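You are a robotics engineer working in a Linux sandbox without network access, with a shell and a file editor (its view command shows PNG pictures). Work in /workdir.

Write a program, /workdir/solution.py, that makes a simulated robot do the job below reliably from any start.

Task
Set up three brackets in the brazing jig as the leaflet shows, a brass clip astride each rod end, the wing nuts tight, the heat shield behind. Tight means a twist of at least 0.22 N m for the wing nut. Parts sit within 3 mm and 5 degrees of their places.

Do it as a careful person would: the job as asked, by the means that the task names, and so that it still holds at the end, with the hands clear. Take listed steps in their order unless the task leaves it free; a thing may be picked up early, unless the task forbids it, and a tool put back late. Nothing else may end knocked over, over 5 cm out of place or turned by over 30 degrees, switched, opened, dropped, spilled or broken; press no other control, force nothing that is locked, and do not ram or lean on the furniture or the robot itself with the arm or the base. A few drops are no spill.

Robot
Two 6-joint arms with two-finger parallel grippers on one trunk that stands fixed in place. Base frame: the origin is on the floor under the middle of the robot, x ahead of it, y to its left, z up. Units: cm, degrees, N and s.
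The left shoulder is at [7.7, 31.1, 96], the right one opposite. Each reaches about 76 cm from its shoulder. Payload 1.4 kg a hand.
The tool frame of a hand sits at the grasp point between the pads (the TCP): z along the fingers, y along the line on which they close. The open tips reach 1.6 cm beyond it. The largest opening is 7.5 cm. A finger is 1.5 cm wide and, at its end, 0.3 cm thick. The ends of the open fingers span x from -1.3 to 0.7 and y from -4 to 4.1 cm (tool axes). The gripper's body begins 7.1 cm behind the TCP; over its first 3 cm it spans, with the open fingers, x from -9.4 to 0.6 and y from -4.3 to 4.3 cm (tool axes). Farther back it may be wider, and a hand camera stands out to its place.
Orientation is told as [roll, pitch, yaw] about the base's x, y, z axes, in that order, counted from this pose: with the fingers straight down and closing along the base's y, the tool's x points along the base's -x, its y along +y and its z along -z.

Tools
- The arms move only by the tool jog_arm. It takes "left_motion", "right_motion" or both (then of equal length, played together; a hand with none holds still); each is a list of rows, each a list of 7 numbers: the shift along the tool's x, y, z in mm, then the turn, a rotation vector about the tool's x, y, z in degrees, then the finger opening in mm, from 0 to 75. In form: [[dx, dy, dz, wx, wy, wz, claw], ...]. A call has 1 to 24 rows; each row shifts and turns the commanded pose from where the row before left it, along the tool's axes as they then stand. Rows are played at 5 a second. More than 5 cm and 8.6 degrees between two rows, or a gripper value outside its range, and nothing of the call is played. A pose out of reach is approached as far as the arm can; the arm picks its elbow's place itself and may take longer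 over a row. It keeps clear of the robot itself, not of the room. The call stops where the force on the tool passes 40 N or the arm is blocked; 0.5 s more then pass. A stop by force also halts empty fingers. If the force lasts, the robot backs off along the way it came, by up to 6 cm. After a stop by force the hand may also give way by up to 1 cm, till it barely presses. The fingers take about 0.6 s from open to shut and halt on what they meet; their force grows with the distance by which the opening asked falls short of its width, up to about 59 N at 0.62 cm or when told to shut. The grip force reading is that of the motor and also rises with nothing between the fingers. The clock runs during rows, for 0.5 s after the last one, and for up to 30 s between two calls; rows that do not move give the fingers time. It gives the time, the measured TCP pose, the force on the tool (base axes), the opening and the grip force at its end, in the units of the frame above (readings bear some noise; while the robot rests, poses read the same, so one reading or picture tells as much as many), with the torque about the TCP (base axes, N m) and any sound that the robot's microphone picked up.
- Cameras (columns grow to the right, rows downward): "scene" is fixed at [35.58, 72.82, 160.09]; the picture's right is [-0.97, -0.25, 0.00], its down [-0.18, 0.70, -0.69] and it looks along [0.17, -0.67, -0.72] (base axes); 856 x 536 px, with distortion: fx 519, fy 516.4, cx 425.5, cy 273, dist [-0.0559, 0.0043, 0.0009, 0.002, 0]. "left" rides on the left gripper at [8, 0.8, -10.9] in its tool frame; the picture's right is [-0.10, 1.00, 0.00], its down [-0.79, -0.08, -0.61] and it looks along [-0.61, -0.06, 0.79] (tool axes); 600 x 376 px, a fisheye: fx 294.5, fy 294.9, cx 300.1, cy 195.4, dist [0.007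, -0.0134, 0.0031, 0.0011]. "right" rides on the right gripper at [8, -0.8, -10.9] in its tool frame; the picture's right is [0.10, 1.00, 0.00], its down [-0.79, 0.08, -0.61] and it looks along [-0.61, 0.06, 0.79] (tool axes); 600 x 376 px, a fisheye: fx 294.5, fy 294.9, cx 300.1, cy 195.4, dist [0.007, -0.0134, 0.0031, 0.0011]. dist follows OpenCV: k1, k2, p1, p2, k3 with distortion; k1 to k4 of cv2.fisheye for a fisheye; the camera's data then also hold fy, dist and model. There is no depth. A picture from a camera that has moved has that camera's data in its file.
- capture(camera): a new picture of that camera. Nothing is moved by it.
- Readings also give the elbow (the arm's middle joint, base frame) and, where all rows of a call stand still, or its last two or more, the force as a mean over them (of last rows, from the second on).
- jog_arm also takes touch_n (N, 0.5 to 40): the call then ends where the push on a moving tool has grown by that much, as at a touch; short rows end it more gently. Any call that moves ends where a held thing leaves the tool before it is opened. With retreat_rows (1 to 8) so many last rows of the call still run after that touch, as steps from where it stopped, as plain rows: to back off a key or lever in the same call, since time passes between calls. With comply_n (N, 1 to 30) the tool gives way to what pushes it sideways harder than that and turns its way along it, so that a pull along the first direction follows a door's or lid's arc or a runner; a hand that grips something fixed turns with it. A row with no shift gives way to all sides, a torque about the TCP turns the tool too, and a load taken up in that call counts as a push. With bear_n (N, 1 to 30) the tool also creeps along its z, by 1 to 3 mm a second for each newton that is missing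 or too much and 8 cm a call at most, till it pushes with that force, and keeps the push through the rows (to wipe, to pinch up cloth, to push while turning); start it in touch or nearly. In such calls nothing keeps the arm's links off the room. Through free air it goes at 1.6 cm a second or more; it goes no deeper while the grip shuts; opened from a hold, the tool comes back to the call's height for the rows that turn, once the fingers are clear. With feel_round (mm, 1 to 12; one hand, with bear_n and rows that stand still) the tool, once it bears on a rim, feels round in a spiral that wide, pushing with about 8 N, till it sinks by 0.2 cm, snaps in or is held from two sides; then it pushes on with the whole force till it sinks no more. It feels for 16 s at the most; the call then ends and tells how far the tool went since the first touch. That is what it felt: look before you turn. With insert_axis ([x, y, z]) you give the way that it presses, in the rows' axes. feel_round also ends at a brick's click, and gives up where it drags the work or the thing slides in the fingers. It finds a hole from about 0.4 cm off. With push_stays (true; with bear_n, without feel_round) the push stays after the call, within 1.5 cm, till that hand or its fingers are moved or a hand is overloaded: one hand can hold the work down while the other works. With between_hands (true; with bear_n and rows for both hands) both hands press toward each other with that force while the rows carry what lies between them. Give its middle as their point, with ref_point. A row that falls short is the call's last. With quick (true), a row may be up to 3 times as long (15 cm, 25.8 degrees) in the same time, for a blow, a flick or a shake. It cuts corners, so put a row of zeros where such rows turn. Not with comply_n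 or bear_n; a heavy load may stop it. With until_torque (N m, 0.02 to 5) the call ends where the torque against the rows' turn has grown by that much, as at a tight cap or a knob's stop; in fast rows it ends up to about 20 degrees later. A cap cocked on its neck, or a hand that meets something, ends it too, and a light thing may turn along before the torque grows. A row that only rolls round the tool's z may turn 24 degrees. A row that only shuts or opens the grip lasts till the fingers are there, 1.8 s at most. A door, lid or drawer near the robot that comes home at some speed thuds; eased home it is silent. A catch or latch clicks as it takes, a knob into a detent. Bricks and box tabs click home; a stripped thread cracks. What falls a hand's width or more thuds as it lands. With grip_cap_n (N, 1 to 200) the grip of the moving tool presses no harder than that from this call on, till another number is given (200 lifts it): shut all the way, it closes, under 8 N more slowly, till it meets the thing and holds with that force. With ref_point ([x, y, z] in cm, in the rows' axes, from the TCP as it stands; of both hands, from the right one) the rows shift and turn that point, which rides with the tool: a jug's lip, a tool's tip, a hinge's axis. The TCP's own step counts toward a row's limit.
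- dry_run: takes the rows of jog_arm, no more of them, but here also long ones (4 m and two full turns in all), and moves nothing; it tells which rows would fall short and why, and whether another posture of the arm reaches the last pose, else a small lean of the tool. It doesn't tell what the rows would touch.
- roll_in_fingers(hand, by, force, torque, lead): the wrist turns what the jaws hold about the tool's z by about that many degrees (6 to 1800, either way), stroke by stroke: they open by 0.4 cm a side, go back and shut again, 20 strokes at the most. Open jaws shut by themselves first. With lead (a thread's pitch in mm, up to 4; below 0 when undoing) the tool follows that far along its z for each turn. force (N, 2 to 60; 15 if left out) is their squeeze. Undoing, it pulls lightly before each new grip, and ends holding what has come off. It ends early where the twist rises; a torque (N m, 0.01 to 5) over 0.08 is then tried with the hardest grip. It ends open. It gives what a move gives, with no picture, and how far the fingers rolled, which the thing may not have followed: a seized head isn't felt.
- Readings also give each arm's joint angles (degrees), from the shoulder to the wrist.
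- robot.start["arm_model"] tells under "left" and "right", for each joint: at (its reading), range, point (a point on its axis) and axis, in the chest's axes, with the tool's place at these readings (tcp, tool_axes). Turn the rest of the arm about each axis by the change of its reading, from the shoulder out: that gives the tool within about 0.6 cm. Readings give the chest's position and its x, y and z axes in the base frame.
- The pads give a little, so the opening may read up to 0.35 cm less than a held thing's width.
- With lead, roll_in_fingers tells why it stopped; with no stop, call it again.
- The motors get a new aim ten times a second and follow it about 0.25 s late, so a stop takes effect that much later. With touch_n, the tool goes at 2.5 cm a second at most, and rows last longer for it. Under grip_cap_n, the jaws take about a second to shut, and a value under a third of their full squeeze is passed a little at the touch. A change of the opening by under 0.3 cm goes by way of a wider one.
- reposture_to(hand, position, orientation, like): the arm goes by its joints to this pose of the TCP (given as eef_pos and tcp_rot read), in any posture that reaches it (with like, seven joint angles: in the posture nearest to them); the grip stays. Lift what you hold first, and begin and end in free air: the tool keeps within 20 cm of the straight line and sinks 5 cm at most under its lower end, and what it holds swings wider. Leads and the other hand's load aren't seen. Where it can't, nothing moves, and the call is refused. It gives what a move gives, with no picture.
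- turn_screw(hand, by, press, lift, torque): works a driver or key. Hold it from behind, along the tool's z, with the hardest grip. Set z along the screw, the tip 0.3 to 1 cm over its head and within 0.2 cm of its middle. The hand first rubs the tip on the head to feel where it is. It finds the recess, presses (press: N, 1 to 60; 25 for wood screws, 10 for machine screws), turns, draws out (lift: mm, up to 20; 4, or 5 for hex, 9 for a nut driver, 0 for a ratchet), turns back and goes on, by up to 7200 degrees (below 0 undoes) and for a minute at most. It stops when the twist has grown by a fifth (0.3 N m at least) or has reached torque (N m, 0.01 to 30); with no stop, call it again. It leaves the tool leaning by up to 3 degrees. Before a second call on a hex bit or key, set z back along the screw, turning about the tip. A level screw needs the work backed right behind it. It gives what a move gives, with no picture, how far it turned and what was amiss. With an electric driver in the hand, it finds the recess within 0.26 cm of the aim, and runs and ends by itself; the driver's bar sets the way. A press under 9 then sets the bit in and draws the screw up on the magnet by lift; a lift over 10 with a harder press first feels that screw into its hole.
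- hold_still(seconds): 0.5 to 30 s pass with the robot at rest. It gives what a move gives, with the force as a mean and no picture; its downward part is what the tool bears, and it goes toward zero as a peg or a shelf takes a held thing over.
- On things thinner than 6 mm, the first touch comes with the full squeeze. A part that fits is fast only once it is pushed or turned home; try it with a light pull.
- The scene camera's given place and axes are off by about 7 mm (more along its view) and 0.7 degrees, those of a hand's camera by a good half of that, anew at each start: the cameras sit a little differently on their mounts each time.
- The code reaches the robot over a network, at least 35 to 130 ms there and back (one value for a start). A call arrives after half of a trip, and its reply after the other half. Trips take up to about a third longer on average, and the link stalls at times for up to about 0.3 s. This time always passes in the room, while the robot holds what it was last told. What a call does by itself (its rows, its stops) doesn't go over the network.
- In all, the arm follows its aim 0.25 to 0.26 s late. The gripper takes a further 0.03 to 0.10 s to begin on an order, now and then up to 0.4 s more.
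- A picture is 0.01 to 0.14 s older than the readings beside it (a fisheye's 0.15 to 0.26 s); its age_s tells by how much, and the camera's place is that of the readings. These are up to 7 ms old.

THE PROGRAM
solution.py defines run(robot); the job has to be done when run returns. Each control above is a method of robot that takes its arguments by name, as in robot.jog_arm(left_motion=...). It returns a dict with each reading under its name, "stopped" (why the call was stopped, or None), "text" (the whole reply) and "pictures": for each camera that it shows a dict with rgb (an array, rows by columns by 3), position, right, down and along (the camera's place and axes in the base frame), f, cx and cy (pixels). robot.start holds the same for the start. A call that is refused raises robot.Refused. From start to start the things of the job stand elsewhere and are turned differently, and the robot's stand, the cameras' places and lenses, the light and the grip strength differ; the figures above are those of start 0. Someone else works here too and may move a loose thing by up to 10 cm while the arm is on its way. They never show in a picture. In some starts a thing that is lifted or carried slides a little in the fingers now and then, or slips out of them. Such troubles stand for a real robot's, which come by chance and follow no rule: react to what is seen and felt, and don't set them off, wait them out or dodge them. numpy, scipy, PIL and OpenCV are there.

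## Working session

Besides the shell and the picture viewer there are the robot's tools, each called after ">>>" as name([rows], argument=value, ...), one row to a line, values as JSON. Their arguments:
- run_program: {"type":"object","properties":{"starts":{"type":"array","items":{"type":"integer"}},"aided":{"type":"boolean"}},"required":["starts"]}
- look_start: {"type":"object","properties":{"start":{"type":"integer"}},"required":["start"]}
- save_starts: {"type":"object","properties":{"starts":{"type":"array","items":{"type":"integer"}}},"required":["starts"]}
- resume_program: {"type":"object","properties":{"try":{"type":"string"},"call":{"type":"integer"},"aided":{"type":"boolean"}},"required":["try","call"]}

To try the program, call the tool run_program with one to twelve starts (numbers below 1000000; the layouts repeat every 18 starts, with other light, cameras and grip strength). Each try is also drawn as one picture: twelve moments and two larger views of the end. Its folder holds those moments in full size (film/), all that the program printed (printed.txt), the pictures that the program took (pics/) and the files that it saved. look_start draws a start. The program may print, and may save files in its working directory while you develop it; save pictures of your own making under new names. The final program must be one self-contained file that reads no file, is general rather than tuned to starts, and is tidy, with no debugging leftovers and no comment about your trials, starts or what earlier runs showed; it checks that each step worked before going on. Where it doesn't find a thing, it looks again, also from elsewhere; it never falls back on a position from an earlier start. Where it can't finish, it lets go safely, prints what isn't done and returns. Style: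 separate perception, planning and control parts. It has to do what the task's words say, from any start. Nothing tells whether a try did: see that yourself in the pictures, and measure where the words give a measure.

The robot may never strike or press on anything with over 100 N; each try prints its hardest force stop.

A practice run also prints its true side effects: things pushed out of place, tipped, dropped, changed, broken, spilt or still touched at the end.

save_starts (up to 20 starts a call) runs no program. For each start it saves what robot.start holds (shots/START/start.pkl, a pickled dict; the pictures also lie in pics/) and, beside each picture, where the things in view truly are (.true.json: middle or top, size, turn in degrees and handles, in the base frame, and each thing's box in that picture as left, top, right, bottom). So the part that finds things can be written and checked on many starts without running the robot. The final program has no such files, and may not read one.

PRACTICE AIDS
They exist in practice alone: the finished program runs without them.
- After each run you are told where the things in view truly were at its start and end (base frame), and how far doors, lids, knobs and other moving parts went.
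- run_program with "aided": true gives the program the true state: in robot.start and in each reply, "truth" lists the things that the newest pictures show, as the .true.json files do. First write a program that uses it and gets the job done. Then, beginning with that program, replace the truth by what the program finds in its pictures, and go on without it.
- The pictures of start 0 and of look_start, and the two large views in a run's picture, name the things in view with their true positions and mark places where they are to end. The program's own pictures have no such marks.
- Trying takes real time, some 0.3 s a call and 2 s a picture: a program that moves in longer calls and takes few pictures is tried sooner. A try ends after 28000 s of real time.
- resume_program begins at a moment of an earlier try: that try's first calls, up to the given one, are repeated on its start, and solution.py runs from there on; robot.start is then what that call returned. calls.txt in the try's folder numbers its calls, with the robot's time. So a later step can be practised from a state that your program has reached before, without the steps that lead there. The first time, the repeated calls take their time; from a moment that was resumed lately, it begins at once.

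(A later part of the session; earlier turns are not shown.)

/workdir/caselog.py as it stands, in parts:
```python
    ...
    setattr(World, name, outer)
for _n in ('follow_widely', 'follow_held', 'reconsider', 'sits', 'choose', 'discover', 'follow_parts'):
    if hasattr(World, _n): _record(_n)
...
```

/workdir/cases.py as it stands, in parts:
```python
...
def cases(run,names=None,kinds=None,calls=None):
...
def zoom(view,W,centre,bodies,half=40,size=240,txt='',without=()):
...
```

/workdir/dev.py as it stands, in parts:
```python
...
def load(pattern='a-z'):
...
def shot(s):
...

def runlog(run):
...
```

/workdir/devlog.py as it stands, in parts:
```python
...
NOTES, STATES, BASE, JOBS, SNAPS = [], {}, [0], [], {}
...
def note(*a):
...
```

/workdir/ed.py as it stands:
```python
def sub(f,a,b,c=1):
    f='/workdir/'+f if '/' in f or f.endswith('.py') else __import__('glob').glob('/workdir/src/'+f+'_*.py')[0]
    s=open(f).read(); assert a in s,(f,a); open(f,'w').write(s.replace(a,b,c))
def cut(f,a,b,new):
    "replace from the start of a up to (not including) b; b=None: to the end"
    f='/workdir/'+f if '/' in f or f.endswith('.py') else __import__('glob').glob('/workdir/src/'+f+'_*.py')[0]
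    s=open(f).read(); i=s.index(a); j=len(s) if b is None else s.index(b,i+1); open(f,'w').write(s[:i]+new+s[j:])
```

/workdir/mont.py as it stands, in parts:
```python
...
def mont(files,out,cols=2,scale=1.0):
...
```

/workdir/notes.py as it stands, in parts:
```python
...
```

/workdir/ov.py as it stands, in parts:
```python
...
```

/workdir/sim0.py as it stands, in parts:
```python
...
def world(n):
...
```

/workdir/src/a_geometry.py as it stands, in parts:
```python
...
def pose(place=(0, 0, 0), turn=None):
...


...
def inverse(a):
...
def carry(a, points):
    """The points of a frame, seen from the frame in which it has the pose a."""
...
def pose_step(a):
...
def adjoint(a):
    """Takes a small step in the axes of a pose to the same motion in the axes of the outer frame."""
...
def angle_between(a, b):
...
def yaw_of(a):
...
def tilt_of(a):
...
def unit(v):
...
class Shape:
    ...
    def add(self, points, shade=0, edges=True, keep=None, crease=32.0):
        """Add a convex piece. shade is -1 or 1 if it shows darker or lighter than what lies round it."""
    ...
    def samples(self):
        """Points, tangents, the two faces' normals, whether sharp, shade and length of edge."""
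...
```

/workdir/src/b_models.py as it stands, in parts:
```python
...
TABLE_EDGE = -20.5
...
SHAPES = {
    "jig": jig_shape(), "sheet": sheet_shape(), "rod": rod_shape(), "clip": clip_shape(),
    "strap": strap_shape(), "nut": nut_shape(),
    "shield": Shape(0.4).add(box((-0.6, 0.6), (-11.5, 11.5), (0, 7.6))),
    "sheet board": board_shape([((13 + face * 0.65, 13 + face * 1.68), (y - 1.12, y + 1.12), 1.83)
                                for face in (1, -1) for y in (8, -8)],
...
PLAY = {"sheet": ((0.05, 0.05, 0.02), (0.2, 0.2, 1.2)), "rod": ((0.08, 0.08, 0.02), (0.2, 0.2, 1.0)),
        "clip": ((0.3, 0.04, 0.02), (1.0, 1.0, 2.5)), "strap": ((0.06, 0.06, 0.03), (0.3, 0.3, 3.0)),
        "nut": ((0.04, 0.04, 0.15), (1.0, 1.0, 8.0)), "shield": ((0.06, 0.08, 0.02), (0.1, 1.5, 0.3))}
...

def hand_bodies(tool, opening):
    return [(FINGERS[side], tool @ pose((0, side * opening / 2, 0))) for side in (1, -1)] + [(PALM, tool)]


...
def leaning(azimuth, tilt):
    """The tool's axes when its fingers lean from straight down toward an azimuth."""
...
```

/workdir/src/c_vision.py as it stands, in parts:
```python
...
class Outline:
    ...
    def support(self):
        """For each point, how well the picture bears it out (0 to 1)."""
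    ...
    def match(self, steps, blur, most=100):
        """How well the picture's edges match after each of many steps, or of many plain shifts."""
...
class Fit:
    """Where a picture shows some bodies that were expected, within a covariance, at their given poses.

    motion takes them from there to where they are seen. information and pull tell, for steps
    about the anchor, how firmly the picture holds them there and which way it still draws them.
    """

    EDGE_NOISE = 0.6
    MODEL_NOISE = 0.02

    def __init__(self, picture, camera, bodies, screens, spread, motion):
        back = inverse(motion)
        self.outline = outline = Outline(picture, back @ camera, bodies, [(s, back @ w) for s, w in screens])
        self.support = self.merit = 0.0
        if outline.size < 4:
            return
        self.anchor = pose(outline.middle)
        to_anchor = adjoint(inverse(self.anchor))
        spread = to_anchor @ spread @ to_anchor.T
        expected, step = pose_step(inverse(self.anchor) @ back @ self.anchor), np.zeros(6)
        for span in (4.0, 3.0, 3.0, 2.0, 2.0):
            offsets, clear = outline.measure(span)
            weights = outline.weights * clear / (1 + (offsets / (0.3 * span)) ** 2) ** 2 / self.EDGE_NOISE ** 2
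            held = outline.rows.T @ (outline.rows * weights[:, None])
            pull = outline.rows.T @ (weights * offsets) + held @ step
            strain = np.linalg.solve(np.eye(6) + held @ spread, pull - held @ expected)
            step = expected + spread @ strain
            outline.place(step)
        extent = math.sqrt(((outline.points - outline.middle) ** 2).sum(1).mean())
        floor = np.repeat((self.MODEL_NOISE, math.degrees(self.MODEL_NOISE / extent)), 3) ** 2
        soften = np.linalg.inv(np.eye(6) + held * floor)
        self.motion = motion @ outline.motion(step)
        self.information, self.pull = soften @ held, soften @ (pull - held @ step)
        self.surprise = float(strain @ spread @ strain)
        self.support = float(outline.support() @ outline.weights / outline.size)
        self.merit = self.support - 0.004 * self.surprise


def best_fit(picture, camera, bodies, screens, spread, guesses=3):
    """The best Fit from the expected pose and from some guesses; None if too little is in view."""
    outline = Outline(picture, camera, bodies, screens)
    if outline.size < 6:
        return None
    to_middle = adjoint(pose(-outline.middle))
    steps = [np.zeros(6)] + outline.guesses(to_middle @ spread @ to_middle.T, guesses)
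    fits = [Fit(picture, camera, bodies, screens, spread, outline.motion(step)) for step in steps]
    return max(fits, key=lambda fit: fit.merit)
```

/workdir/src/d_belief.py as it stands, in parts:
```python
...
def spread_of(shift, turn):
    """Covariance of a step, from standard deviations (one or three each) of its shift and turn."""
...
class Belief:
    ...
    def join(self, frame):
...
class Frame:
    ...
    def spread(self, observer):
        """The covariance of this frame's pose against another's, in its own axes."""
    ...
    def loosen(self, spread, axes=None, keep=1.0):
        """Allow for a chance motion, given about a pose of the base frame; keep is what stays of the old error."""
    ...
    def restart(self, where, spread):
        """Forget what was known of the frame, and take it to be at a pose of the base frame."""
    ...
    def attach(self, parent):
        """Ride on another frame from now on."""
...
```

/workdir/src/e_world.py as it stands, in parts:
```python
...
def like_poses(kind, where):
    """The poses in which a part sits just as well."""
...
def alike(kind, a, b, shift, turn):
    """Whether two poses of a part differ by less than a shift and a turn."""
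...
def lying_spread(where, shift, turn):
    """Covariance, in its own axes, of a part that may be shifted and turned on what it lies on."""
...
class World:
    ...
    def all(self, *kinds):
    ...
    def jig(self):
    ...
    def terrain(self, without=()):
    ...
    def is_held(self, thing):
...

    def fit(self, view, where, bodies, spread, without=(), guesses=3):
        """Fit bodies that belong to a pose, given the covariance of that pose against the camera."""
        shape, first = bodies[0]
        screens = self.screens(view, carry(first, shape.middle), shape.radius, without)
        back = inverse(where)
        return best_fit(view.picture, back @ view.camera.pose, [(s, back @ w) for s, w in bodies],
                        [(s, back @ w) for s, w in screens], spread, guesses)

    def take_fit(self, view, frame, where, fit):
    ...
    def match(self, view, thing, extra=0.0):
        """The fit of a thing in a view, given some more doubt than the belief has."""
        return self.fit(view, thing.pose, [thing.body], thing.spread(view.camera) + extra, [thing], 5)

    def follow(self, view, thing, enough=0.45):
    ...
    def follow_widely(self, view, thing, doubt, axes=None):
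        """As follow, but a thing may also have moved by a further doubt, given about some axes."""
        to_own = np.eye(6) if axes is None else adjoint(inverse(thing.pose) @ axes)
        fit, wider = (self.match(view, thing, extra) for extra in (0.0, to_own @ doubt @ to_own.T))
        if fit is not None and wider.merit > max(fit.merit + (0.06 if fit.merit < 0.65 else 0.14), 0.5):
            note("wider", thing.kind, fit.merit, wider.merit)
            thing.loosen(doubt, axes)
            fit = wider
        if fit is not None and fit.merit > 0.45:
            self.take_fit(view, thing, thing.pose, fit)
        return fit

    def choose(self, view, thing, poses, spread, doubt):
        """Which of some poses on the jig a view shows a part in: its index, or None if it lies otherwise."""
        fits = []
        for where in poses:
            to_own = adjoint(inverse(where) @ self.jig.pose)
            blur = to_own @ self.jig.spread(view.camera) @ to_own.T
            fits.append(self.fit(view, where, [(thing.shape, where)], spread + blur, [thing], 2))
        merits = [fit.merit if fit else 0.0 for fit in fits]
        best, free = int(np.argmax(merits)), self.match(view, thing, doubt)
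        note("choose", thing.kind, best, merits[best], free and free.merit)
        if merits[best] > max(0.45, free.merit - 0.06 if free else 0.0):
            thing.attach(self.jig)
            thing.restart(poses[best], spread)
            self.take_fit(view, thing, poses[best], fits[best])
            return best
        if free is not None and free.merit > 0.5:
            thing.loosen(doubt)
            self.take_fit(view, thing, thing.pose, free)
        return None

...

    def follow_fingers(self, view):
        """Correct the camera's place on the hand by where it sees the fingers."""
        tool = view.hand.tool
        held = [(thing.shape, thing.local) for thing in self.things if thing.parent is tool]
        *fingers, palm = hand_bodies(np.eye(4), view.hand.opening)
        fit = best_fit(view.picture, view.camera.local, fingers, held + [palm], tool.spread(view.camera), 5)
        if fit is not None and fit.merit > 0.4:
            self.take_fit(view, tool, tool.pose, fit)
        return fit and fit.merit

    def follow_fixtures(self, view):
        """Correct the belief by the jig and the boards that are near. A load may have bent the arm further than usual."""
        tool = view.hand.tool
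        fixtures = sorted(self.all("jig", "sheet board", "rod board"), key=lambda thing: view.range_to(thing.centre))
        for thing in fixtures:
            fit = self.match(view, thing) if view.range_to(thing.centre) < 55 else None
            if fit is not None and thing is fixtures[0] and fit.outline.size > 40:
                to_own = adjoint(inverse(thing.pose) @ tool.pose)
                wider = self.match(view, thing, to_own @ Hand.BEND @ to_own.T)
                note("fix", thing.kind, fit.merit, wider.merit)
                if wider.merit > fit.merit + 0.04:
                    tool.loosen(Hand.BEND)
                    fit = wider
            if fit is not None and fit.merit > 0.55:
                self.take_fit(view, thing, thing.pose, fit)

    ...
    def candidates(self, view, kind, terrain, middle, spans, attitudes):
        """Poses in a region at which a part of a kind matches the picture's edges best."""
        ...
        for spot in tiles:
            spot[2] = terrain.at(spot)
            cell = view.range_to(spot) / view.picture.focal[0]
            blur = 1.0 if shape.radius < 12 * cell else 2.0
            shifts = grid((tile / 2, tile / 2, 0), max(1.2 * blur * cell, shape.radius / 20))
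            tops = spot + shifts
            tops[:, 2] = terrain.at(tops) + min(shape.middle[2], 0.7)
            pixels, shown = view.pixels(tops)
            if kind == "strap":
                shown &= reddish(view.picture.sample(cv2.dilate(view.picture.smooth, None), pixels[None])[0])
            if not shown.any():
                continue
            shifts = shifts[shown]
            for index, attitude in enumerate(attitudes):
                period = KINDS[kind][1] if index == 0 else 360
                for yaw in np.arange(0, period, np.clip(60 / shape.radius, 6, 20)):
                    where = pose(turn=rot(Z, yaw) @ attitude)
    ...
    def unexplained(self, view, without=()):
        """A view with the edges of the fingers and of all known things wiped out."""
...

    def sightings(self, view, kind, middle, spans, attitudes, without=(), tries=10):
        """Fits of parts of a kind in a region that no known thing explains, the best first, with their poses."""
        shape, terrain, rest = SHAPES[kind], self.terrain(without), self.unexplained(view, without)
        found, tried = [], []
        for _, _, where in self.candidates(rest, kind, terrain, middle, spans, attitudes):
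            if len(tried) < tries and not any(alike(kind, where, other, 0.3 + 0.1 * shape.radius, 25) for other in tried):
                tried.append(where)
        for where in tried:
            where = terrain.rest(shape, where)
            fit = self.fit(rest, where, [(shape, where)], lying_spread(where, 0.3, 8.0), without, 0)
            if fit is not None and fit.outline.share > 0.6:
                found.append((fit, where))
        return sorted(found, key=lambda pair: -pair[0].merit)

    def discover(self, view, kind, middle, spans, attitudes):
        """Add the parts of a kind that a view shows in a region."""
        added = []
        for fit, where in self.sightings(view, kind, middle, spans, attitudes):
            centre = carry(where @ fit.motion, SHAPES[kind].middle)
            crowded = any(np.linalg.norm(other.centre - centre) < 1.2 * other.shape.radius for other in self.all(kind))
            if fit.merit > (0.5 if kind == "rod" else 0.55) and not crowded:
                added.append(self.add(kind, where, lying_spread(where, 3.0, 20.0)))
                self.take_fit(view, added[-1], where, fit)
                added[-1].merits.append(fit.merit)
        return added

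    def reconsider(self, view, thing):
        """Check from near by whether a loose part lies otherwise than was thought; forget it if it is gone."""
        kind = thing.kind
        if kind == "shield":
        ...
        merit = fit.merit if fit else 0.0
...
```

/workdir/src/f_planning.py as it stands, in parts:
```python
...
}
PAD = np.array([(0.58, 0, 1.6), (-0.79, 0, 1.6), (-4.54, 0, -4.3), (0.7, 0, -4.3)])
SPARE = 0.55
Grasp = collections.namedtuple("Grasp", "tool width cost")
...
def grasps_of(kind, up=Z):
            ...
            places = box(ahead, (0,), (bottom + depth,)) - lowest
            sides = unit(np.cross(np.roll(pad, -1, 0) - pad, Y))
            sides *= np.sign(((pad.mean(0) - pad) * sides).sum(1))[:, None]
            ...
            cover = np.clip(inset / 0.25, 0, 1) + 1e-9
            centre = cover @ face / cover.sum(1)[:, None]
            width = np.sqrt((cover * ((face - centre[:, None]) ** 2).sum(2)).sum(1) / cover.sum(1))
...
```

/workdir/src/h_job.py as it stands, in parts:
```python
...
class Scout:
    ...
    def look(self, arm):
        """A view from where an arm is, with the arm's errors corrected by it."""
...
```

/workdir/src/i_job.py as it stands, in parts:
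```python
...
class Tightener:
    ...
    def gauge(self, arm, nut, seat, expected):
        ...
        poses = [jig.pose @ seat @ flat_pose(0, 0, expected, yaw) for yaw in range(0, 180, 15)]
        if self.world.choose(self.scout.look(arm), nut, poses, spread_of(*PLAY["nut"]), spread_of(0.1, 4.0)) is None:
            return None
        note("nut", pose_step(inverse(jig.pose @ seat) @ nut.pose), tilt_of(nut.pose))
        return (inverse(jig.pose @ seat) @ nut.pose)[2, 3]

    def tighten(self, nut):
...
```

```bash
cd /workdir && cat > e.py <<'E'
from ed import *
sub('c','''        self.support = self.merit = 0.0
''','''        self.merit = self.evidence = 0.0
''')
cut('c','        self.surprise = float','def best_fit','''        self.merit = float(outline.support() @ outline.weights / outline.size - 0.004 * strain @ spread @ strain)
        self.evidence = outline.size * max(self.merit - 0.25, 1e-3)

    def outweighs(self, other, margin):
        """Whether this fit is better than another, and not merely by hiding the edges that do not match."""
        return self.merit > other.merit and self.evidence > other.evidence + margin * other.outline.size


''')
sub('c','''    about the anchor, how firmly the picture holds them there and which way it still draws them.
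''','''    about the anchor, how firmly the picture holds them there and which way it still draws them.
    merit is about the share of the outline that is borne out; evidence also grows with its length.
''')
sub('c','''def best_fit(picture, camera, bodies, screens, spread, guesses=3):
    """The best Fit from the expected pose and from some guesses; None if too little is in view."""''',
'''def best_fit(picture, camera, bodies, screens, spread, guesses=3, possible=None):
    """The best Fit, of a possible motion, from the expected pose and some guesses; None if too little is in view."""''')
sub('c','''    return max(fits, key=lambda fit: fit.merit)''','''    fits = [fit for fit in fits if fit.evidence and (possible is None or possible(fit.motion))]
    return max(fits, key=lambda fit: fit.evidence, default=None)''')
cut('f','PAD = np','SPARE','')
sub('b','PALM = ','''PAD = np.array([(0.58, 0, 1.6), (-0.79, 0, 1.6), (-4.54, 0, -4.3), (0.7, 0, -4.3)])
PALM = ''')
sub('b','def hand_bodies','''def pad_inset(points):
    """How far points of the tool frame lie inside the outline of the pads."""
    sides = unit(np.cross(Y, np.roll(PAD, -1, 0) - PAD))
    sides *= np.sign(((PAD.mean(0) - PAD) * sides).sum(1))[:, None]
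    return (points @ sides.T - (PAD * sides).sum(1)).min(-1)


def hand_bodies''')
cut('f','            sides = unit(np.cross(np.roll(pad','            centre = cover','''            cover = np.clip(pad_inset((face - places[:, None]) @ leaning(0, tilt)) / 0.25, 0, 1) + 1e-9
''')
sub('e','def fit(self, view, where, bodies, spread, without=(), guesses=3):','def fit(self, view, where, bodies, spread, without=(), guesses=3, possible=None):')
sub('e','for s, w in screens], spread, guesses)','for s, w in screens], spread, guesses, possible)')
sub('e','''        """The fit of a thing in a view, given some more doubt than the belief has."""
        return self.fit(view, thing.pose, [thing.body], thing.spread(view.camera) + extra, [thing], 5)
''','''        """The fit of a thing in a view, given some more doubt than the belief has. What is held stays between the pads."""
        def possible(motion):
            return not self.is_held(thing) or pad_inset(carry(thing.local @ motion, thing.shape.samples[0])).max() > -0.1

        return self.fit(view, thing.pose, [thing.body], thing.spread(view.camera) + extra, [thing], 5, possible)
''')
sub('e','''        if fit is not None and wider.merit > max(fit.merit + (0.06 if fit.merit < 0.65 else 0.14), 0.5):
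            note("wider", thing.kind, fit.merit, wider.merit)
''','''        if wider and wider.merit > 0.5 and (fit is None or wider.outweighs(fit, 0.06 if fit.merit < 0.65 else 0.14)):
            note("wider", thing.kind, fit and fit.merit, wider.merit, pose_step(wider.motion))
''')
cut('e','    def choose','    def follow_fingers','''    def choose(self, view, thing, poses, doubt):
        """Find a part in one of some poses on the jig, or else near where it was thought to be. Tells if it was seen."""
        play, found = spread_of(*PLAY[thing.kind]), []
        for where in poses:
            to_own = adjoint(inverse(where) @ self.jig.pose)
            blur = to_own @ self.jig.spread(view.camera) @ to_own.T
            found.append((self.fit(view, where, [(thing.shape, where)], play + blur, [thing], 2), where))
        fit, where = max(found, key=lambda pair: pair[0].evidence if pair[0] else 0.0)
        free = self.match(view, thing, doubt)
        note("choose", thing.kind, fit and fit.merit, free and free.merit, fit and free and (free.evidence - fit.evidence) / fit.outline.size)
        if fit and fit.merit > 0.5 and not (free and free.outweighs(fit, 0.14)):
            thing.attach(self.jig)
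            thing.restart(where, play)
        elif free and free.merit > 0.55:
            thing.loosen(doubt)
            fit, where = free, thing.pose
        else:
            return False
        self.take_fit(view, thing, where, fit)
        return True

    def sits(self, view, thing, seat):
        """Whether a view shows a part on a seat of the jig's frame."""
        def nearest():
            return min(like_poses(thing.kind, self.jig.pose @ seat), key=lambda where: angle_between(where, thing.pose))

        seen = self.choose(view, thing, [nearest()], spread_of(0.3, 4.0))
        note("sits", thing.kind, pose_step(inverse(nearest()) @ thing.pose))
        return seen and alike(thing.kind, thing.pose, nearest(), *((0.5, 9.0) if thing.kind == "nut" else (0.24, 4.2)))

''')
sub('e','''                note("fix", thing.kind, fit.merit, wider.merit)
                if wider.merit > fit.merit + 0.04:''','''                note("fix", thing.kind, fit.merit, wider and wider.merit)
                if wider and wider.outweighs(fit, 0.04):''')
sub('i','''        if self.world.choose(self.scout.look(arm), nut, poses, spread_of(*PLAY["nut"]), spread_of(0.1, 4.0)) is None:
            return None
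        note("nut", pose_step(inverse(jig.pose @ seat) @ nut.pose), tilt_of(nut.pose))
        return (inverse(jig.pose @ seat) @ nut.pose)[2, 3]
''','''        seen = self.world.choose(self.scout.look(arm), nut, poses, spread_of(0.1, 4.0))
        *aside, height = (inverse(jig.pose @ seat) @ nut.pose)[:3, 3]
        note("nut", pose_step(inverse(jig.pose @ seat) @ nut.pose), tilt_of(nut.pose))
        return height if seen and np.linalg.norm(aside) < 0.25 else None
''')
E
python3 e.py; cat > s.py <<'E'
from cases import *
import collections
def f(x):
    if isinstance(x,np.ndarray): return '['+' '.join('%.2f'%v for v in x.ravel())+']'
    return '%.2f'%x if isinstance(x,(float,np.floating)) else str(x)
for run in sys.argv[1:]:
    M=collections.defaultdict(list)
    for i,n,W,view,args in cases(run,['sits','follow_widely']):
        r=getattr(W,n)(view,*args)
        if n=='follow_widely': M[args[0].kind].append(r.merit if r else 0)
        if (n=='sits' and not r) or (n!='sits' and (NOTES or not r or r.merit<.55)): print(run[-3:],i,n[:4],args[0].kind,' '.join(f(x) for a in NOTES for x in a if x!=args[0].kind if True) .replace('0.','.') if 0 else ' '.join(f(x) for a in NOTES for x in a[2:]).replace('0.','.'),'' if n=='sits' else f(r and r.merit))
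    print({k:np.percentile(v,[5,50]).round(2).tolist() for k,v in M.items()})
E
python3 s.py 029_start101 030_start3 > /tmp/a.txt 2>&1 & python3 s.py 029_start120; wait; cat /tmp/a.txt
```

```text
120 51 foll sheet .54 .90 [.02 -.99 .04 .37 1.55 .48] 0.90
120 130 foll sheet .66 .86 [.01 -.05 -.17 -1.85 -1.69 -.39] 0.86
120 193 foll rod .62 .86 [.02 -.00 -.11 -.05 1.95 .24] 0.86
120 296 foll clip .70 .86 [-.09 .01 -.13 .36 5.94 -.45] 0.86
120 323 foll clip .63 .74 [.16 -.03 -.06 -1.07 2.09 .13] 0.74
120 358 foll clip .58 .62 [.16 -.06 -.03 -1.46 1.71 -.18] 0.62
120 511 foll clip .53 .77 [-.10 .02 .21 .43 3.68 -1.15] 0.77
120 514 foll clip .77 .92 [-.17 .03 .08 .81 4.52 -.70] 0.92
120 617 foll clip .81 .85 [.01 -.02 -.06 -.08 5.49 -.49] 0.85
120 630 sits clip .86 .91 .04 [-.24 .05 .00 -.53 -.12 -1.35] 
120 633 sits clip .85 .90 .04 [-.25 .05 -.00 -.49 -.22 -.62] 
120 646 foll clip .75 .87 [.15 -.02 -.19 .14 4.73 -.67] 0.87
120 649 foll clip .78 .87 [-.04 .01 -.04 .40 6.36 -.38] 0.87
120 673 foll clip .77 .88 [-.00 -.00 -.11 -.00 5.24 -.49] 0.88
120 732 foll clip .85 .89 [-.08 -.01 .02 -.17 5.06 -.19] 0.89
120 735 foll clip .87 .90 [.01 -.02 -.04 -.31 3.82 -.44] 0.90
120 778 foll strap .55 .88 [-.07 -.01 -.18 -.14 6.98 .17] 0.88
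120 805 sits strap .50 .85 .36 [.22 -.01 .11 .29 -.61 1.17] 
120 875 foll nut .62 .66 [-.04 .03 .04 .63 1.00 1.50] 0.66
120 1129 foll clip .77 .83 [-.06 -.00 -.01 -.04 5.54 -.58] 0.83
120 1178 sits shield .28 .94 .67 [.25 .06 .75 -5.32 .36 .01] 
120 1181 sits shield .27 .95 .68 [.18 -.24 .98 -5.23 -.88 -.40] 
{'sheet': [0.84, 0.88], 'rod': [0.67, 0.82], 'clip': [0.73, 0.85], 'strap': [0.82, 0.86], 'nut': [0.64, 0.69], 'shield': [0.88, 0.9]}
101 51 foll sheet .60 .89 [.05 -.95 .06 .08 .71 .84] 0.89
101 212 foll rod .26 .65 [.35 -.06 -.16 -3.90 2.04 1.64] 0.65
101 365 foll clip .79 .87 [-.07 .00 -.01 .17 5.62 -.69] 0.87
101 425 foll clip .75 .89 [-.14 -.00 -.03 -.15 8.37 -.07] 0.89
101 428 foll clip .73 .89 [-.06 -.01 -.05 -.25 8.67 .02] 0.89
101 431 foll clip .73 .84 [-.12 .01 .00 .17 8.46 .33] 0.84
101 434 foll clip .71 .82 [-.21 -.00 .10 .20 11.31 -.74] 0.82
101 440 foll clip .70 .81 [-.07 -.02 .03 -.04 7.37 -1.38] 0.81
101 478 foll clip .70 .85 [.10 .01 -.06 .19 7.36 .69] 0.85
101 484 foll clip .76 .86 [.02 .00 -.09 .11 6.26 .67] 0.86
101 507 foll clip .77 .86 [-.07 .00 .00 .06 7.21 .48] 0.86
101 917 sits shield .21 .89 .60 [.24 .01 .63 5.78 .04 .05] 
101 920 sits shield .26 .66 .39 [1.06 -.17 -.02 4.52 17.54 -2.58] 
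{'sheet': [0.81, 0.84], 'rod': [0.66, 0.75], 'clip': [0.72, 0.83], 'strap': [0.84, 0.85], 'nut': [0.71, 0.72], 'shield': [0.86, 0.88]}
rt3 51 foll sheet .63 .87 [.01 -.68 .05 -.39 1.22 1.02] 0.87
rt3 54 foll sheet None .54 [-.06 -.27 1.17 -13.59 .37 -1.58] 0.54
rt3 85 foll sheet .29 .70 [-.03 .57 .41 -22.30 2.70 -.60] 0.70
rt3 188 foll sheet .76 .92 [.02 -.49 .00 -.24 .80 1.43] 0.92
{'sheet': [0.73, 0.85], 'shield': [0.87, 0.87]}
```

```bash
cd /workdir && cat > s.py <<'E'
from cases import *
st,_=shot(0);print([j['range'] for j in st['arm_model']['left']['joints']] if 'joints' in st['arm_model']['left'] else st['arm_model']['left'])
d,L,N=runlog('022_start8');print([L[i][2]['right_joint angles'] for i in (26,27,30)],[L[i][2]['left_joint angles'] for i in (26,)])
d,L,N=runlog('030_start3');print([L[i][2]['left_joint angles'] for i in (52,55,60)])
for f in sorted(glob.glob('runs/02[6-9]*/log.pkl')):
    L,N=pickle.load(open(f,'rb'));J=np.array([l[2][s+'_joint angles'] for l in L for s in('left','right') if s+'_joint angles' in l[2]]);print(f[5:17],J.min(0),J.max(0))
S=pickle.load(open('runs/029_start101/snaps.pkl','rb'));last=None
for i in sorted(S):
    r=[(p[:3,3].round(1).tolist(),round(yaw_of(p))) for k,p in S[i][4] if k=='rod' and p[2,3]<80]
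    if str([np.round(a[0]).tolist() for a in r])!=last and i<330: print(i,r)
    last=str([np.round(a[0]).tolist() for a in r])
E
python3 s.py | cut -c1-330;python3 notes.py 029_start101 'leg|trouble|other' 180 330
```

```text
{'at': [-32.41, 5.31, 0.0, 92.92, 81.77, 90.4, -31.98], 'range': [[-148.0, 173.0], [-88.0, 118.0], [0.0, 0.0], [2.0, 175.0], [-88.0, 88.0], [2.0, 178.0], [-118.0, 118.0]], 'point': [[6.0, 30.0, -4.09], [7.69, 31.07, 0.0], [7.69, 31.07, 0.0], [9.75, 32.38, 26.29], [30.95, 45.84, 28.72], [34.28, 47.96, 21.32], [30.93, 45.86, 17.79
[[-15.1, -25.0, 0.0, 100.0, 75.3, 90.0, 0.1], [-15.1, -25.0, 0.0, 100.0, 75.3, 90.0, 0.1], [-15.1, -25.0, 0.0, 100.0, 75.3, 90.0, 0.1]] [[19.5, 69.6, 0.0, 27.6, 89.4, 52.4, -89.6]]
[[-24.6, 37.1, 0.0, 103.1, 63.3, 43.5, -116.8], [-24.7, 37.8, 0.0, 103.7, 63.1, 43.4, -117.2], [-25.0, 42.3, 0.0, 104.2, 57.9, 43.5, -117.2]]
027_start10/ [-15.2 -24.9   0.   37.4  23.6  87.3  -0.5] [-2.7 70.4  0.  99.9 75.5 90.1 86.5]
028_start10/ [ -33.4  -25.2    0.    32.8   18.    40.2 -106.3] [ 33.9  69.6   0.  132.6  81.7  98.5 111.4]
028_start8/l [ -35.8  -25.3    0.    31.4   24.3   33.  -108.2] [ 43.5  72.    0.  132.1  83.9  91.6  76.7]
029_start101 [ -36.5  -25.5    0.    22.9  -30.2   43.9 -105.7] [ 46.5  65.9   0.  155.5  83.7 131.5 111.3]
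029_start120 [ -40.6  -25.6    0.    23.9  -45.7   34.8 -112.3] [ 68.7  72.5   0.  152.9  82.2 138.9 110.2]
5 []
16 [([65.4, -32.4, 75.9], 0)]
19 [([65.2, -32.4, 75.9], 0), ([63.0, -24.3, 75.9], -175)]
196 [([65.1, -32.3, 78.1], 0), ([63.1, -24.4, 75.9], -175)]
199 [([63.1, -24.4, 75.9], -175)]
236 [([63.0, -24.5, 75.9], -175), ([65.2, -40.9, 75.9], 1)]
248 [([63.0, -24.6, 75.9], -175), ([64.9, -40.7, 78.2], 4)]
251 [([63.0, -24.6, 75.9], -175)]
264 [([63.0, -24.5, 75.9], -175)]
267 [([63.0, -24.6, 75.9], -175)]
310 [([62.9, -24.8, 76.0], -175), ([81.7, -11.2, 74.0], -98)]
181 leg rod 0 right 8.58 [65.21 -32.38 76.22] 50.50 5.44 | 186 other rod .66 .65 .80 | 236 leg rod 1 right 6.82 [65.19 -40.85 76.17] 29.97 5.44 | 324 leg clip 2 left 15.07 [31.40 24.47 75.31] 15.10 1.00 | 327 other clip .61 .56 5.27 | 
```

```bash
cd /workdir && cat > s.py <<'E'
from cases import *
ims=[]
for run,calls in(('029_start101',(19,186,217)),('030_start3',(19,)),('029_start120',(175,19))):
    for i,n,W,view,args in cases(run,['follow_parts','reconsider','sits'],None,calls):
        t=args[0] if args else W.all('rod')[0];f=W.match(view,t,spread_of(.05,1))
        ims.append(zoom(view,W,t.centre,[(t.shape,t.pose@f.motion)],100,420,'%d %s %.2f'%(i,n[:4],f.merit if f else 0),[t]))
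print(len(ims));mont(ims,'v/a.png',3)
E
python3 s.py
```

```text
6
```

View /workdir/v/a.png

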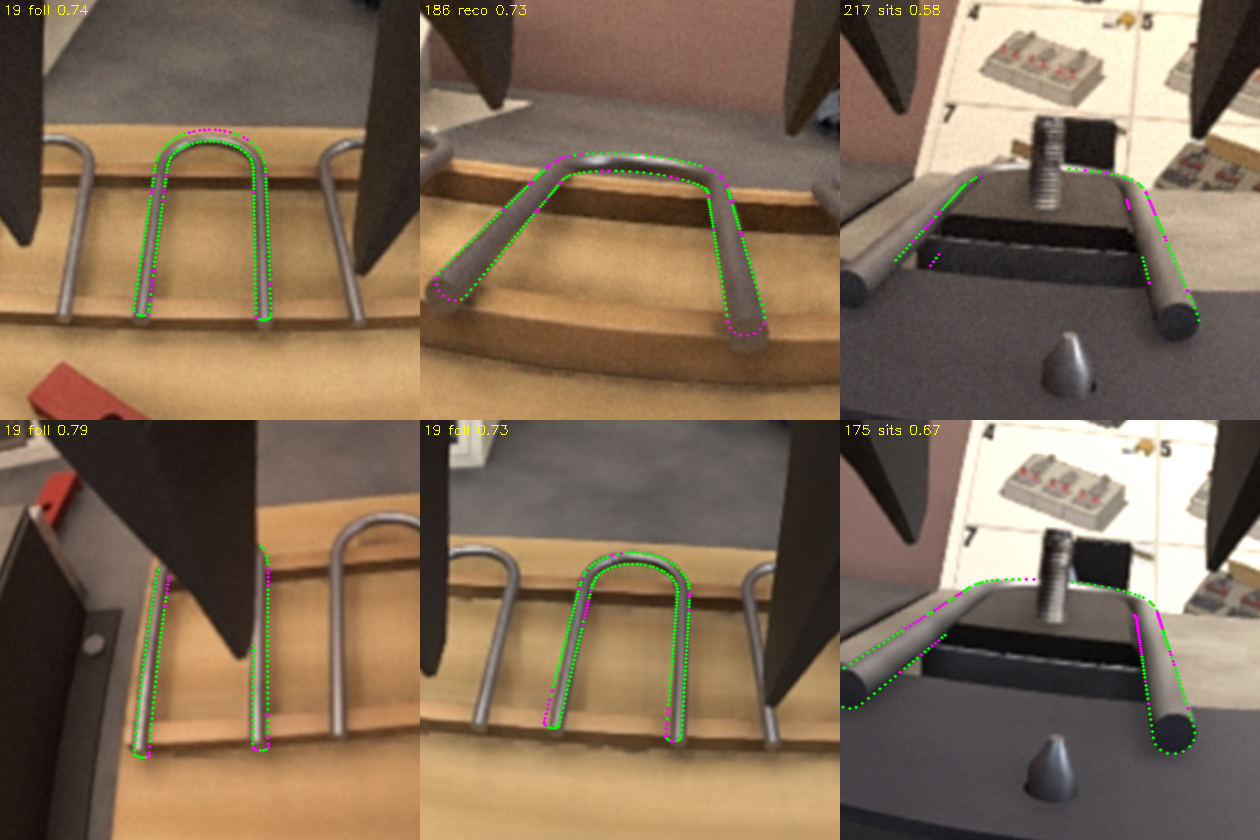

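```bash
cd /workdir && python3 ov.py 029_start101 16,19,22,33,36,39 300
```

```text
(no output)
```

View /workdir/v/a.png

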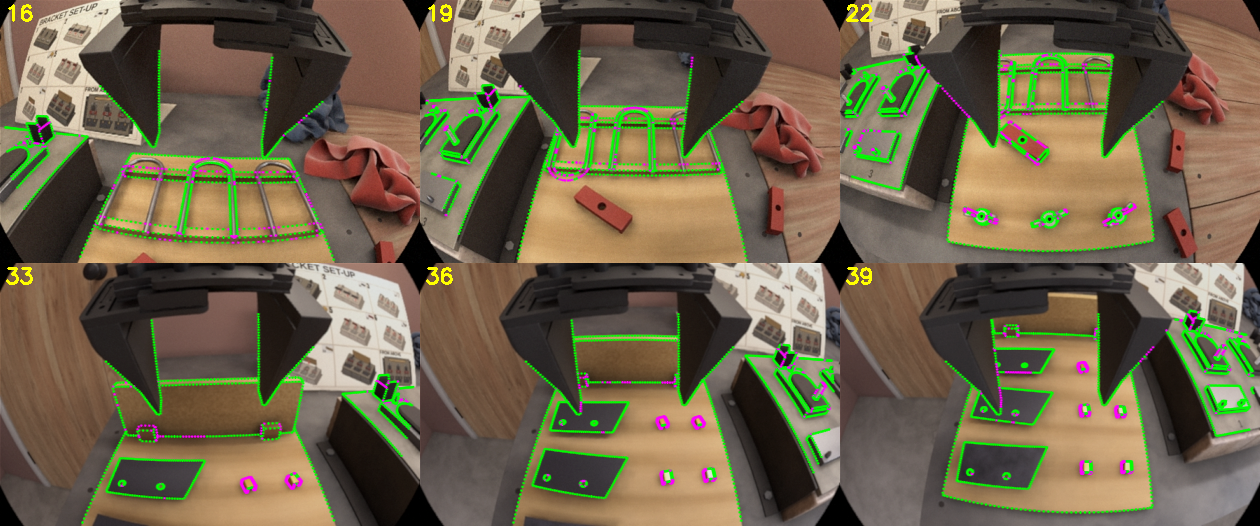

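```bash
cd /workdir && cat > s.py <<'E'
from cases import *
ims=[]
for i,n,W,view,(kind,mid,spans,att) in cases('029_start101',['discover'],None,(16,19,22)):
    if (i,kind) not in((16,'rod'),(19,'strap'),(22,'nut')): continue
    t0=time.time();C=W.candidates(W.unexplained(view),kind,W.terrain(),mid,spans,att)
    print(i,kind,'%.1fs'%(time.time()-t0),' '.join('%.2f(%.1f %.1f %.1f;%.0f)'%(s,*w[:3,3],yaw_of(w)) for s,_,w in C[:12]))
    for f,w in W.sightings(view,kind,mid,spans,att):
        p=w@f.motion;print('   ',p[:3,3],'%.0f m%.2f e%.0f sh%.2f'%(yaw_of(p),f.merit,f.evidence,f.outline.share),end=';')
        if len(ims)<{'rod':4,'strap':6,'nut':12}[kind]: ims.append(zoom(view,W,carry(p,SHAPES[kind].middle),[(SHAPES[kind],p)],{'rod':90,'strap':60,'nut':40}[kind],300,'%.2f'%f.merit))
    print()
mont(ims,'v/a.png',4)
E
python3 s.py
```

```text
16 rod 2.5s 0.23(65.4 -32.4 75.7;0) 0.20(63.0 -32.4 75.9;177) 0.19(64.8 -24.0 75.9;0) 0.18(65.7 -32.4 75.7;-6) 0.18(66.1 -40.5 75.6;9) 0.17(65.4 -40.4 75.9;0) 0.16(64.5 -24.0 75.9;9) 0.15(63.0 -32.4 75.7;-174) 0.15(65.7 -32.1 75.7;9) 0.15(62.7 -32.4 75.9;0) 0.15(66.1 -40.8 75.7;-6) 0.14(65.1 -24.3 75.9;-6)
    [ 65.42 -32.35  75.9 ] -0 m0.65 e52 sh1.00;    [ 62.61 -32.33  75.9 ] 0 m0.49 e35 sh0.96;    [ 64.7  -23.99  75.89] 0 m0.46 e28 sh1.00;    [ 63.06 -32.35  75.9 ] 178 m0.46 e30 sh1.00;    [ 65.96 -40.48  75.88] 9 m0.43 e23 sh0.99;    [ 64.2  -40.47  75.89] 178 m0.36 e15 sh1.00;    [ 63.02 -40.77  75.88] -174 m0.34 e14 sh1.00;    [ 61.6  -32.07  75.67] -6 m0.31 e8 sh0.90;    [ 62.41 -24.01  75.89] -174 m0.26 e2 sh1.00;    [ 68.41 -43.68  75.06] 66 m0.23 e0 sh0.99;
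19 strap 0.2s 0.21(54.2 -29.3 74.9;141) 0.16(54.2 -29.3 74.9;158) 0.16(54.0 -29.4 74.9;141) 0.14(53.5 -30.4 74.9;141) 0.14(54.0 -29.4 74.9;158) 0.13(53.8 -30.2 74.9;141) 0.11(53.7 -30.4 74.9;158) 0.11(53.8 -30.2 74.9;158) 0.07(54.4 -29.5 74.9;123) 0.06(54.8 -30.2 74.9;123) 0.06(54.2 -29.5 74.9;176) 0.06(54.4 -29.5 74.9;105)
    [ 54.21 -29.35  74.9 ] 141 m0.51 e26 sh1.00;    [ 53.54 -30.41  74.88] 141 m0.35 e10 sh1.00;    [ 54.23 -29.44  74.9 ] 177 m0.34 e8 sh1.00;    [ 54.29 -29.41  74.88] 108 m0.25 e0 sh1.00;    [ 54.79 -30.14  74.89] 123 m0.25 e0 sh1.00;    [ 54.59 -30.82  74.88] 89 m0.23 e0 sh1.00;    [ 52.05 -31.6   74.89] 88 m0.22 e0 sh0.96;    [ 52.09 -31.63  74.89] 124 m0.22 e0 sh0.97;    [ 52.4  -30.91  74.89] 69 m0.21 e0 sh1.00;    [ 52.45 -31.45  74.89] 176 m0.16 e0 sh1.00;
22 nut 0.8s 0.19(44.8 -33.0 74.9;120) 0.19(44.6 -25.5 74.9;80) 0.18(45.0 -40.7 74.9;120) 0.18(45.1 -40.6 74.9;140) 0.18(44.8 -33.0 74.9;120) 0.18(44.8 -33.0 74.9;100) 0.17(44.6 -25.5 74.9;100) 0.17(44.8 -33.0 74.9;100) 0.16(45.2 -40.7 74.9;140) 0.16(44.7 -25.4 74.9;80) 0.16(45.1 -40.6 74.9;120) 0.16(44.7 -25.4 74.9;100)
    [ 44.83 -33.03  74.89] 114 m0.76 e24 sh1.00;    [ 44.56 -25.53  74.89] 77 m0.61 e17 sh1.00;    [ 45.04 -40.57  74.9 ] 116 m0.58 e16 sh1.00;    [ 44.56 -25.53  74.89] 123 m0.53 e13 sh1.00;    [ 45.03 -40.56  74.9 ] 163 m0.51 e12 sh1.00;    [ 44.82 -33.03  74.89] 80 m0.50 e12 sh1.00;    [ 45.04 -40.57  74.9 ] 81 m0.47 e10 sh1.00;    [ 44.82 -33.03  74.89] 159 m0.45 e9 sh1.00;    [ 45.04 -40.56  74.9 ] 39 m0.45 e10 sh1.00;    [ 44.82 -33.03  74.89] 20 m0.43 e8 sh1.00;
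```

View /workdir/v/a.png

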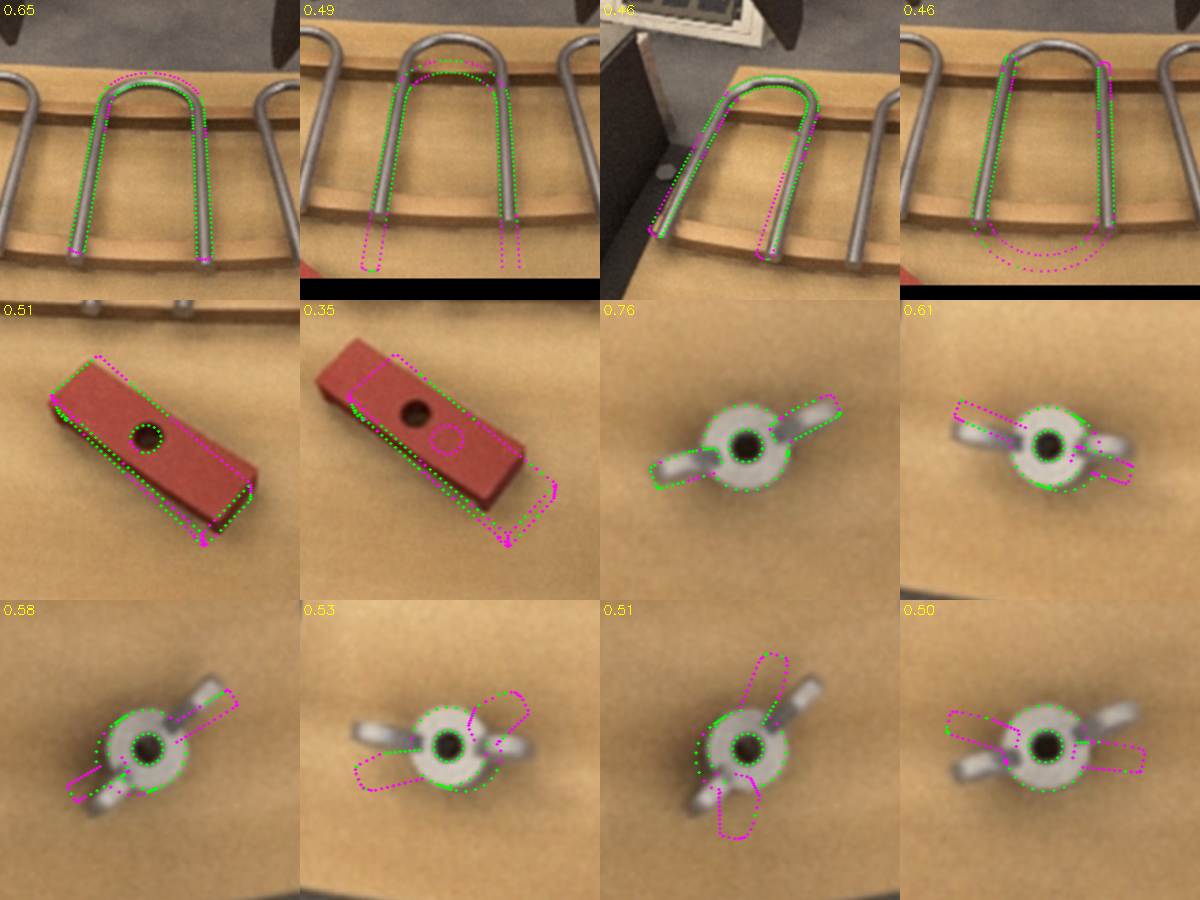

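```bash
cd /workdir && cat > e.py <<'E'
from ed import *
cut('e','    def sightings','    def reconsider','''    def sightings(self, view, kind, middle, spans, attitudes, without=(), tries=10):
        """Fits of parts of a kind in a region that no known thing explains, the best first, with their poses."""
        shape, terrain, rest = SHAPES[kind], self.terrain(without), self.unexplained(view, without)
        found, tried = [], []
        for _, _, where in self.candidates(rest, kind, terrain, middle, spans, attitudes):
            if len(tried) < tries and not any(alike(kind, where, other, 0.3 + 0.1 * shape.radius, 25) for other in tried):
                tried.append(where)
        for where in tried:
            where = terrain.rest(shape, where)
            fit = self.fit(rest, where, [(shape, where)], lying_spread(where, 0.3, 20 / math.sqrt(shape.radius)), without, 2)
            if fit is not None and fit.outline.share > 0.4:
                found.append((fit, where))
        return sorted(found, key=lambda pair: -pair[0].evidence)

    def discover(self, view, kind, middle, spans, attitudes):
        """Add the parts of a kind that a view plainly shows in a region."""
        added, taken = [], [other.centre for other in self.all(kind)]
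        for fit, where in self.sightings(view, kind, middle, spans, attitudes):
            centre = carry(where @ fit.motion, SHAPES[kind].middle)
            if fit.merit > 0.58 and all(np.linalg.norm(other - centre) > SHAPES[kind].radius for other in taken):
                taken.append(centre)
                if fit.outline.share > 0.7:
                    added.append(self.add(kind, where, lying_spread(where, 3.0, 20.0)))
                    self.take_fit(view, added[-1], where, fit)
                    added[-1].merits.append(fit.merit)
        return added

''')
sub('e','''            if kind == "strap":
                shown''','''            shown &= tops[:, 0] > self.jig.pose[0, 3] + TABLE_EDGE
            if kind == "strap":
                shown''')
E
python3 e.py; cat > s.py <<'E'
from cases import *
NAME={'sheet':'sheet','rod':'rod','clip':'clip','strap':'strap','nut':'nut'}
for run in sys.argv[1:]:
    for i,n,W,view,(kind,mid,spans,att) in cases(run,['discover']):
        if i>45: continue
        W.things=[t for t in W.things if t.kind!=kind]
        t0=time.time();S=W.sightings(view,kind,mid,spans,att);dt=time.time()-t0
        print(run[-3:],i,kind,'%.1fs'%dt,' '.join('%.2f(%.0f %.0f;%.0f)'%(f.merit,*(w@f.motion)[:2,3],yaw_of(w@f.motion))+('s' if f.outline.share<.7 else '') for f,w in S[:7] if f.merit>.5).replace('0.','.'))
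E
python3 s.py 029_start101 030_start3 > /tmp/a.txt 2>&1 & python3 s.py 029_start120 ; wait; cat /tmp/a.txt
```

```text
120 16 rod 2.9s .71(63 -33;-3) .69(63 -25;0) .66(63 -41;0) .51(62 -33;177) .50(62 -33;177) .50(61 -41;176)
120 16 strap 0.1s 
120 16 nut 1.2s 
120 19 rod 2.6s .62(63 -33;-2) .62(63 -25;-1) .52(62 -33;178)
120 19 strap 0.1s 
120 19 nut 1.1s 
120 22 rod 2.4s 
120 22 strap 0.7s .61(38 -28;177)s .61(38 -29;177)s .90(38 -32;-1)s
120 22 nut 1.0s .78(41 -41;13) .84(43 -25;89) .77(43 -32;109) .57(41 -41;175) .53(43 -25;120)
120 33 sheet 1.8s .92(64 41;-2) .58(64 41;179) .52(64 43;-1)
120 33 clip 2.0s .83(63 31;10) .81(63 31;12) .81(63 26;1) .78(63 26;180) .58(63 31;107)
120 36 sheet 1.8s .96(56 41;-5) .87(64 41;-2) .59(56 42;175) .59(64 41;178) .50(64 39;-2)
120 36 clip 2.4s .80(56 31;3) .80(55 27;-6) .83(63 31;10) .79(63 26;1) .66(56 31;84) .63(56 31;96) .86(63 26;5)
120 39 sheet 2.0s .95(48 41;-0) .93(56 41;-6) .60(48 43;180) .60(48 44;-0) .62(56 41;174)
120 39 clip 2.0s .74(48 32;-1) .85(48 27;-10) .82(55 27;-5) .66(48 32;91) .73(56 31;3) .69(56 31;92) .64(48 32;96)
101 16 rod 3.8s .71(65 -32;-0) .61(65 -24;3) .59(65 -41;3) .54(63 -32;180) .51(64 -32;-0)
101 16 strap 0.1s 
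101 16 nut 1.3s 
101 19 rod 2.3s .62(65 -32;-0) .62(64 -24;3) .52(63 -32;179) .51(63 -24;-175) .54(65 -41;4)
101 19 strap 0.6s .95(54 -29;149) .92(54 -29;149) .89(54 -29;149) .88(54 -29;148)
101 19 nut 1.0s 
101 22 rod 2.3s 
101 22 strap 0.9s .93(54 -29;149) .90(54 -29;149) .82(54 -29;148) .58(54 -29;145)
101 22 nut 1.1s .81(45 -26;92) .78(45 -33;114) .76(45 -41;131) .54(45 -26;122) .53(45 -41;157)
101 33 sheet 1.9s .93(61 39;-3) .58(61 39;178) .56(61 40;178)
101 33 clip 2.0s .79(60 29;9) .77(60 29;11) .74(60 24;6) .73(60 24;-1) .59(60 29;104)
101 36 sheet 1.9s .94(53 39;-6) .93(61 39;-3) .57(53 40;174) .56(53 41;174) .52(53 41;-6)
101 36 clip 2.2s .71(60 29;7) .68(60 29;13) .67(60 24;-0) .67(60 25;9) .67(60 29;105) .52(53 30;88)
101 39 sheet 2.0s .94(45 40;-1) .91(53 39;-7) .60(45 41;179) .57(45 41;179) .53(53 39;174) .52(53 39;173)
101 39 clip 1.9s .78(45 30;1) .73(45 25;168) .72(45 25;-10) .67(45 30;88) .73(53 30;4) .67(53 25;176) .67(53 25;-2)
rt3 16 rod 2.1s .68(57 -31;0) .65(58 -47;-0) .60(57 -39;-2)
rt3 16 strap 0.1s 
rt3 16 nut 0.9s 
rt3 19 rod 2.0s .52(56 -39;-5) .52(56 -39;178) .55(56 -31;-178) .59(57 -31;2) .58(57 -47;0) .53(56 -31;1)
rt3 19 strap 0.5s .75(43 -50;179) .84(44 -50;-0) .82(44 -50;-1)
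rt3 19 nut 1.0s 
rt3 22 rod 2.2s 
rt3 22 strap 0.6s .82(43 -50;-1) .76(43 -50;180) .73(43 -50;-1) .60(44 -50;2)
rt3 22 nut 0.9s .81(37 -48;33) .79(37 -39;110) .76(37 -31;90) .50(37 -31;118)
rt3 33 sheet 1.6s .95(54 34;1) .60(54 34;-179) .55(54 36;1) .52(54 37;-179) .55(52 36;-89)s
rt3 33 clip 1.9s .72(54 25;17) .71(54 25;18) .61(54 20;6) .60(63 33;84)s
rt3 36 sheet 2.1s .96(46 34;-3) .93(54 34;1) .60(46 35;177) .53(46 36;177) .58(54 35;-179) .53(54 36;1)
rt3 36 clip 2.1s .78(54 25;16) .70(54 20;4) .70(54 20;13) .60(46 25;6) .59(46 20;-6) .57(54 25;113)
rt3 39 sheet 2.1s .96(38 34;2) .94(46 34;-3) .59(38 35;-178) .59(38 36;2) .55(38 35;-178) .57(46 35;177) .54(46 36;177)
rt3 39 clip 2.7s .82(39 24;1) .78(39 20;172) .75(39 20;-3) .61(39 25;88) .60(39 20;89) .56(46 25;7)
```

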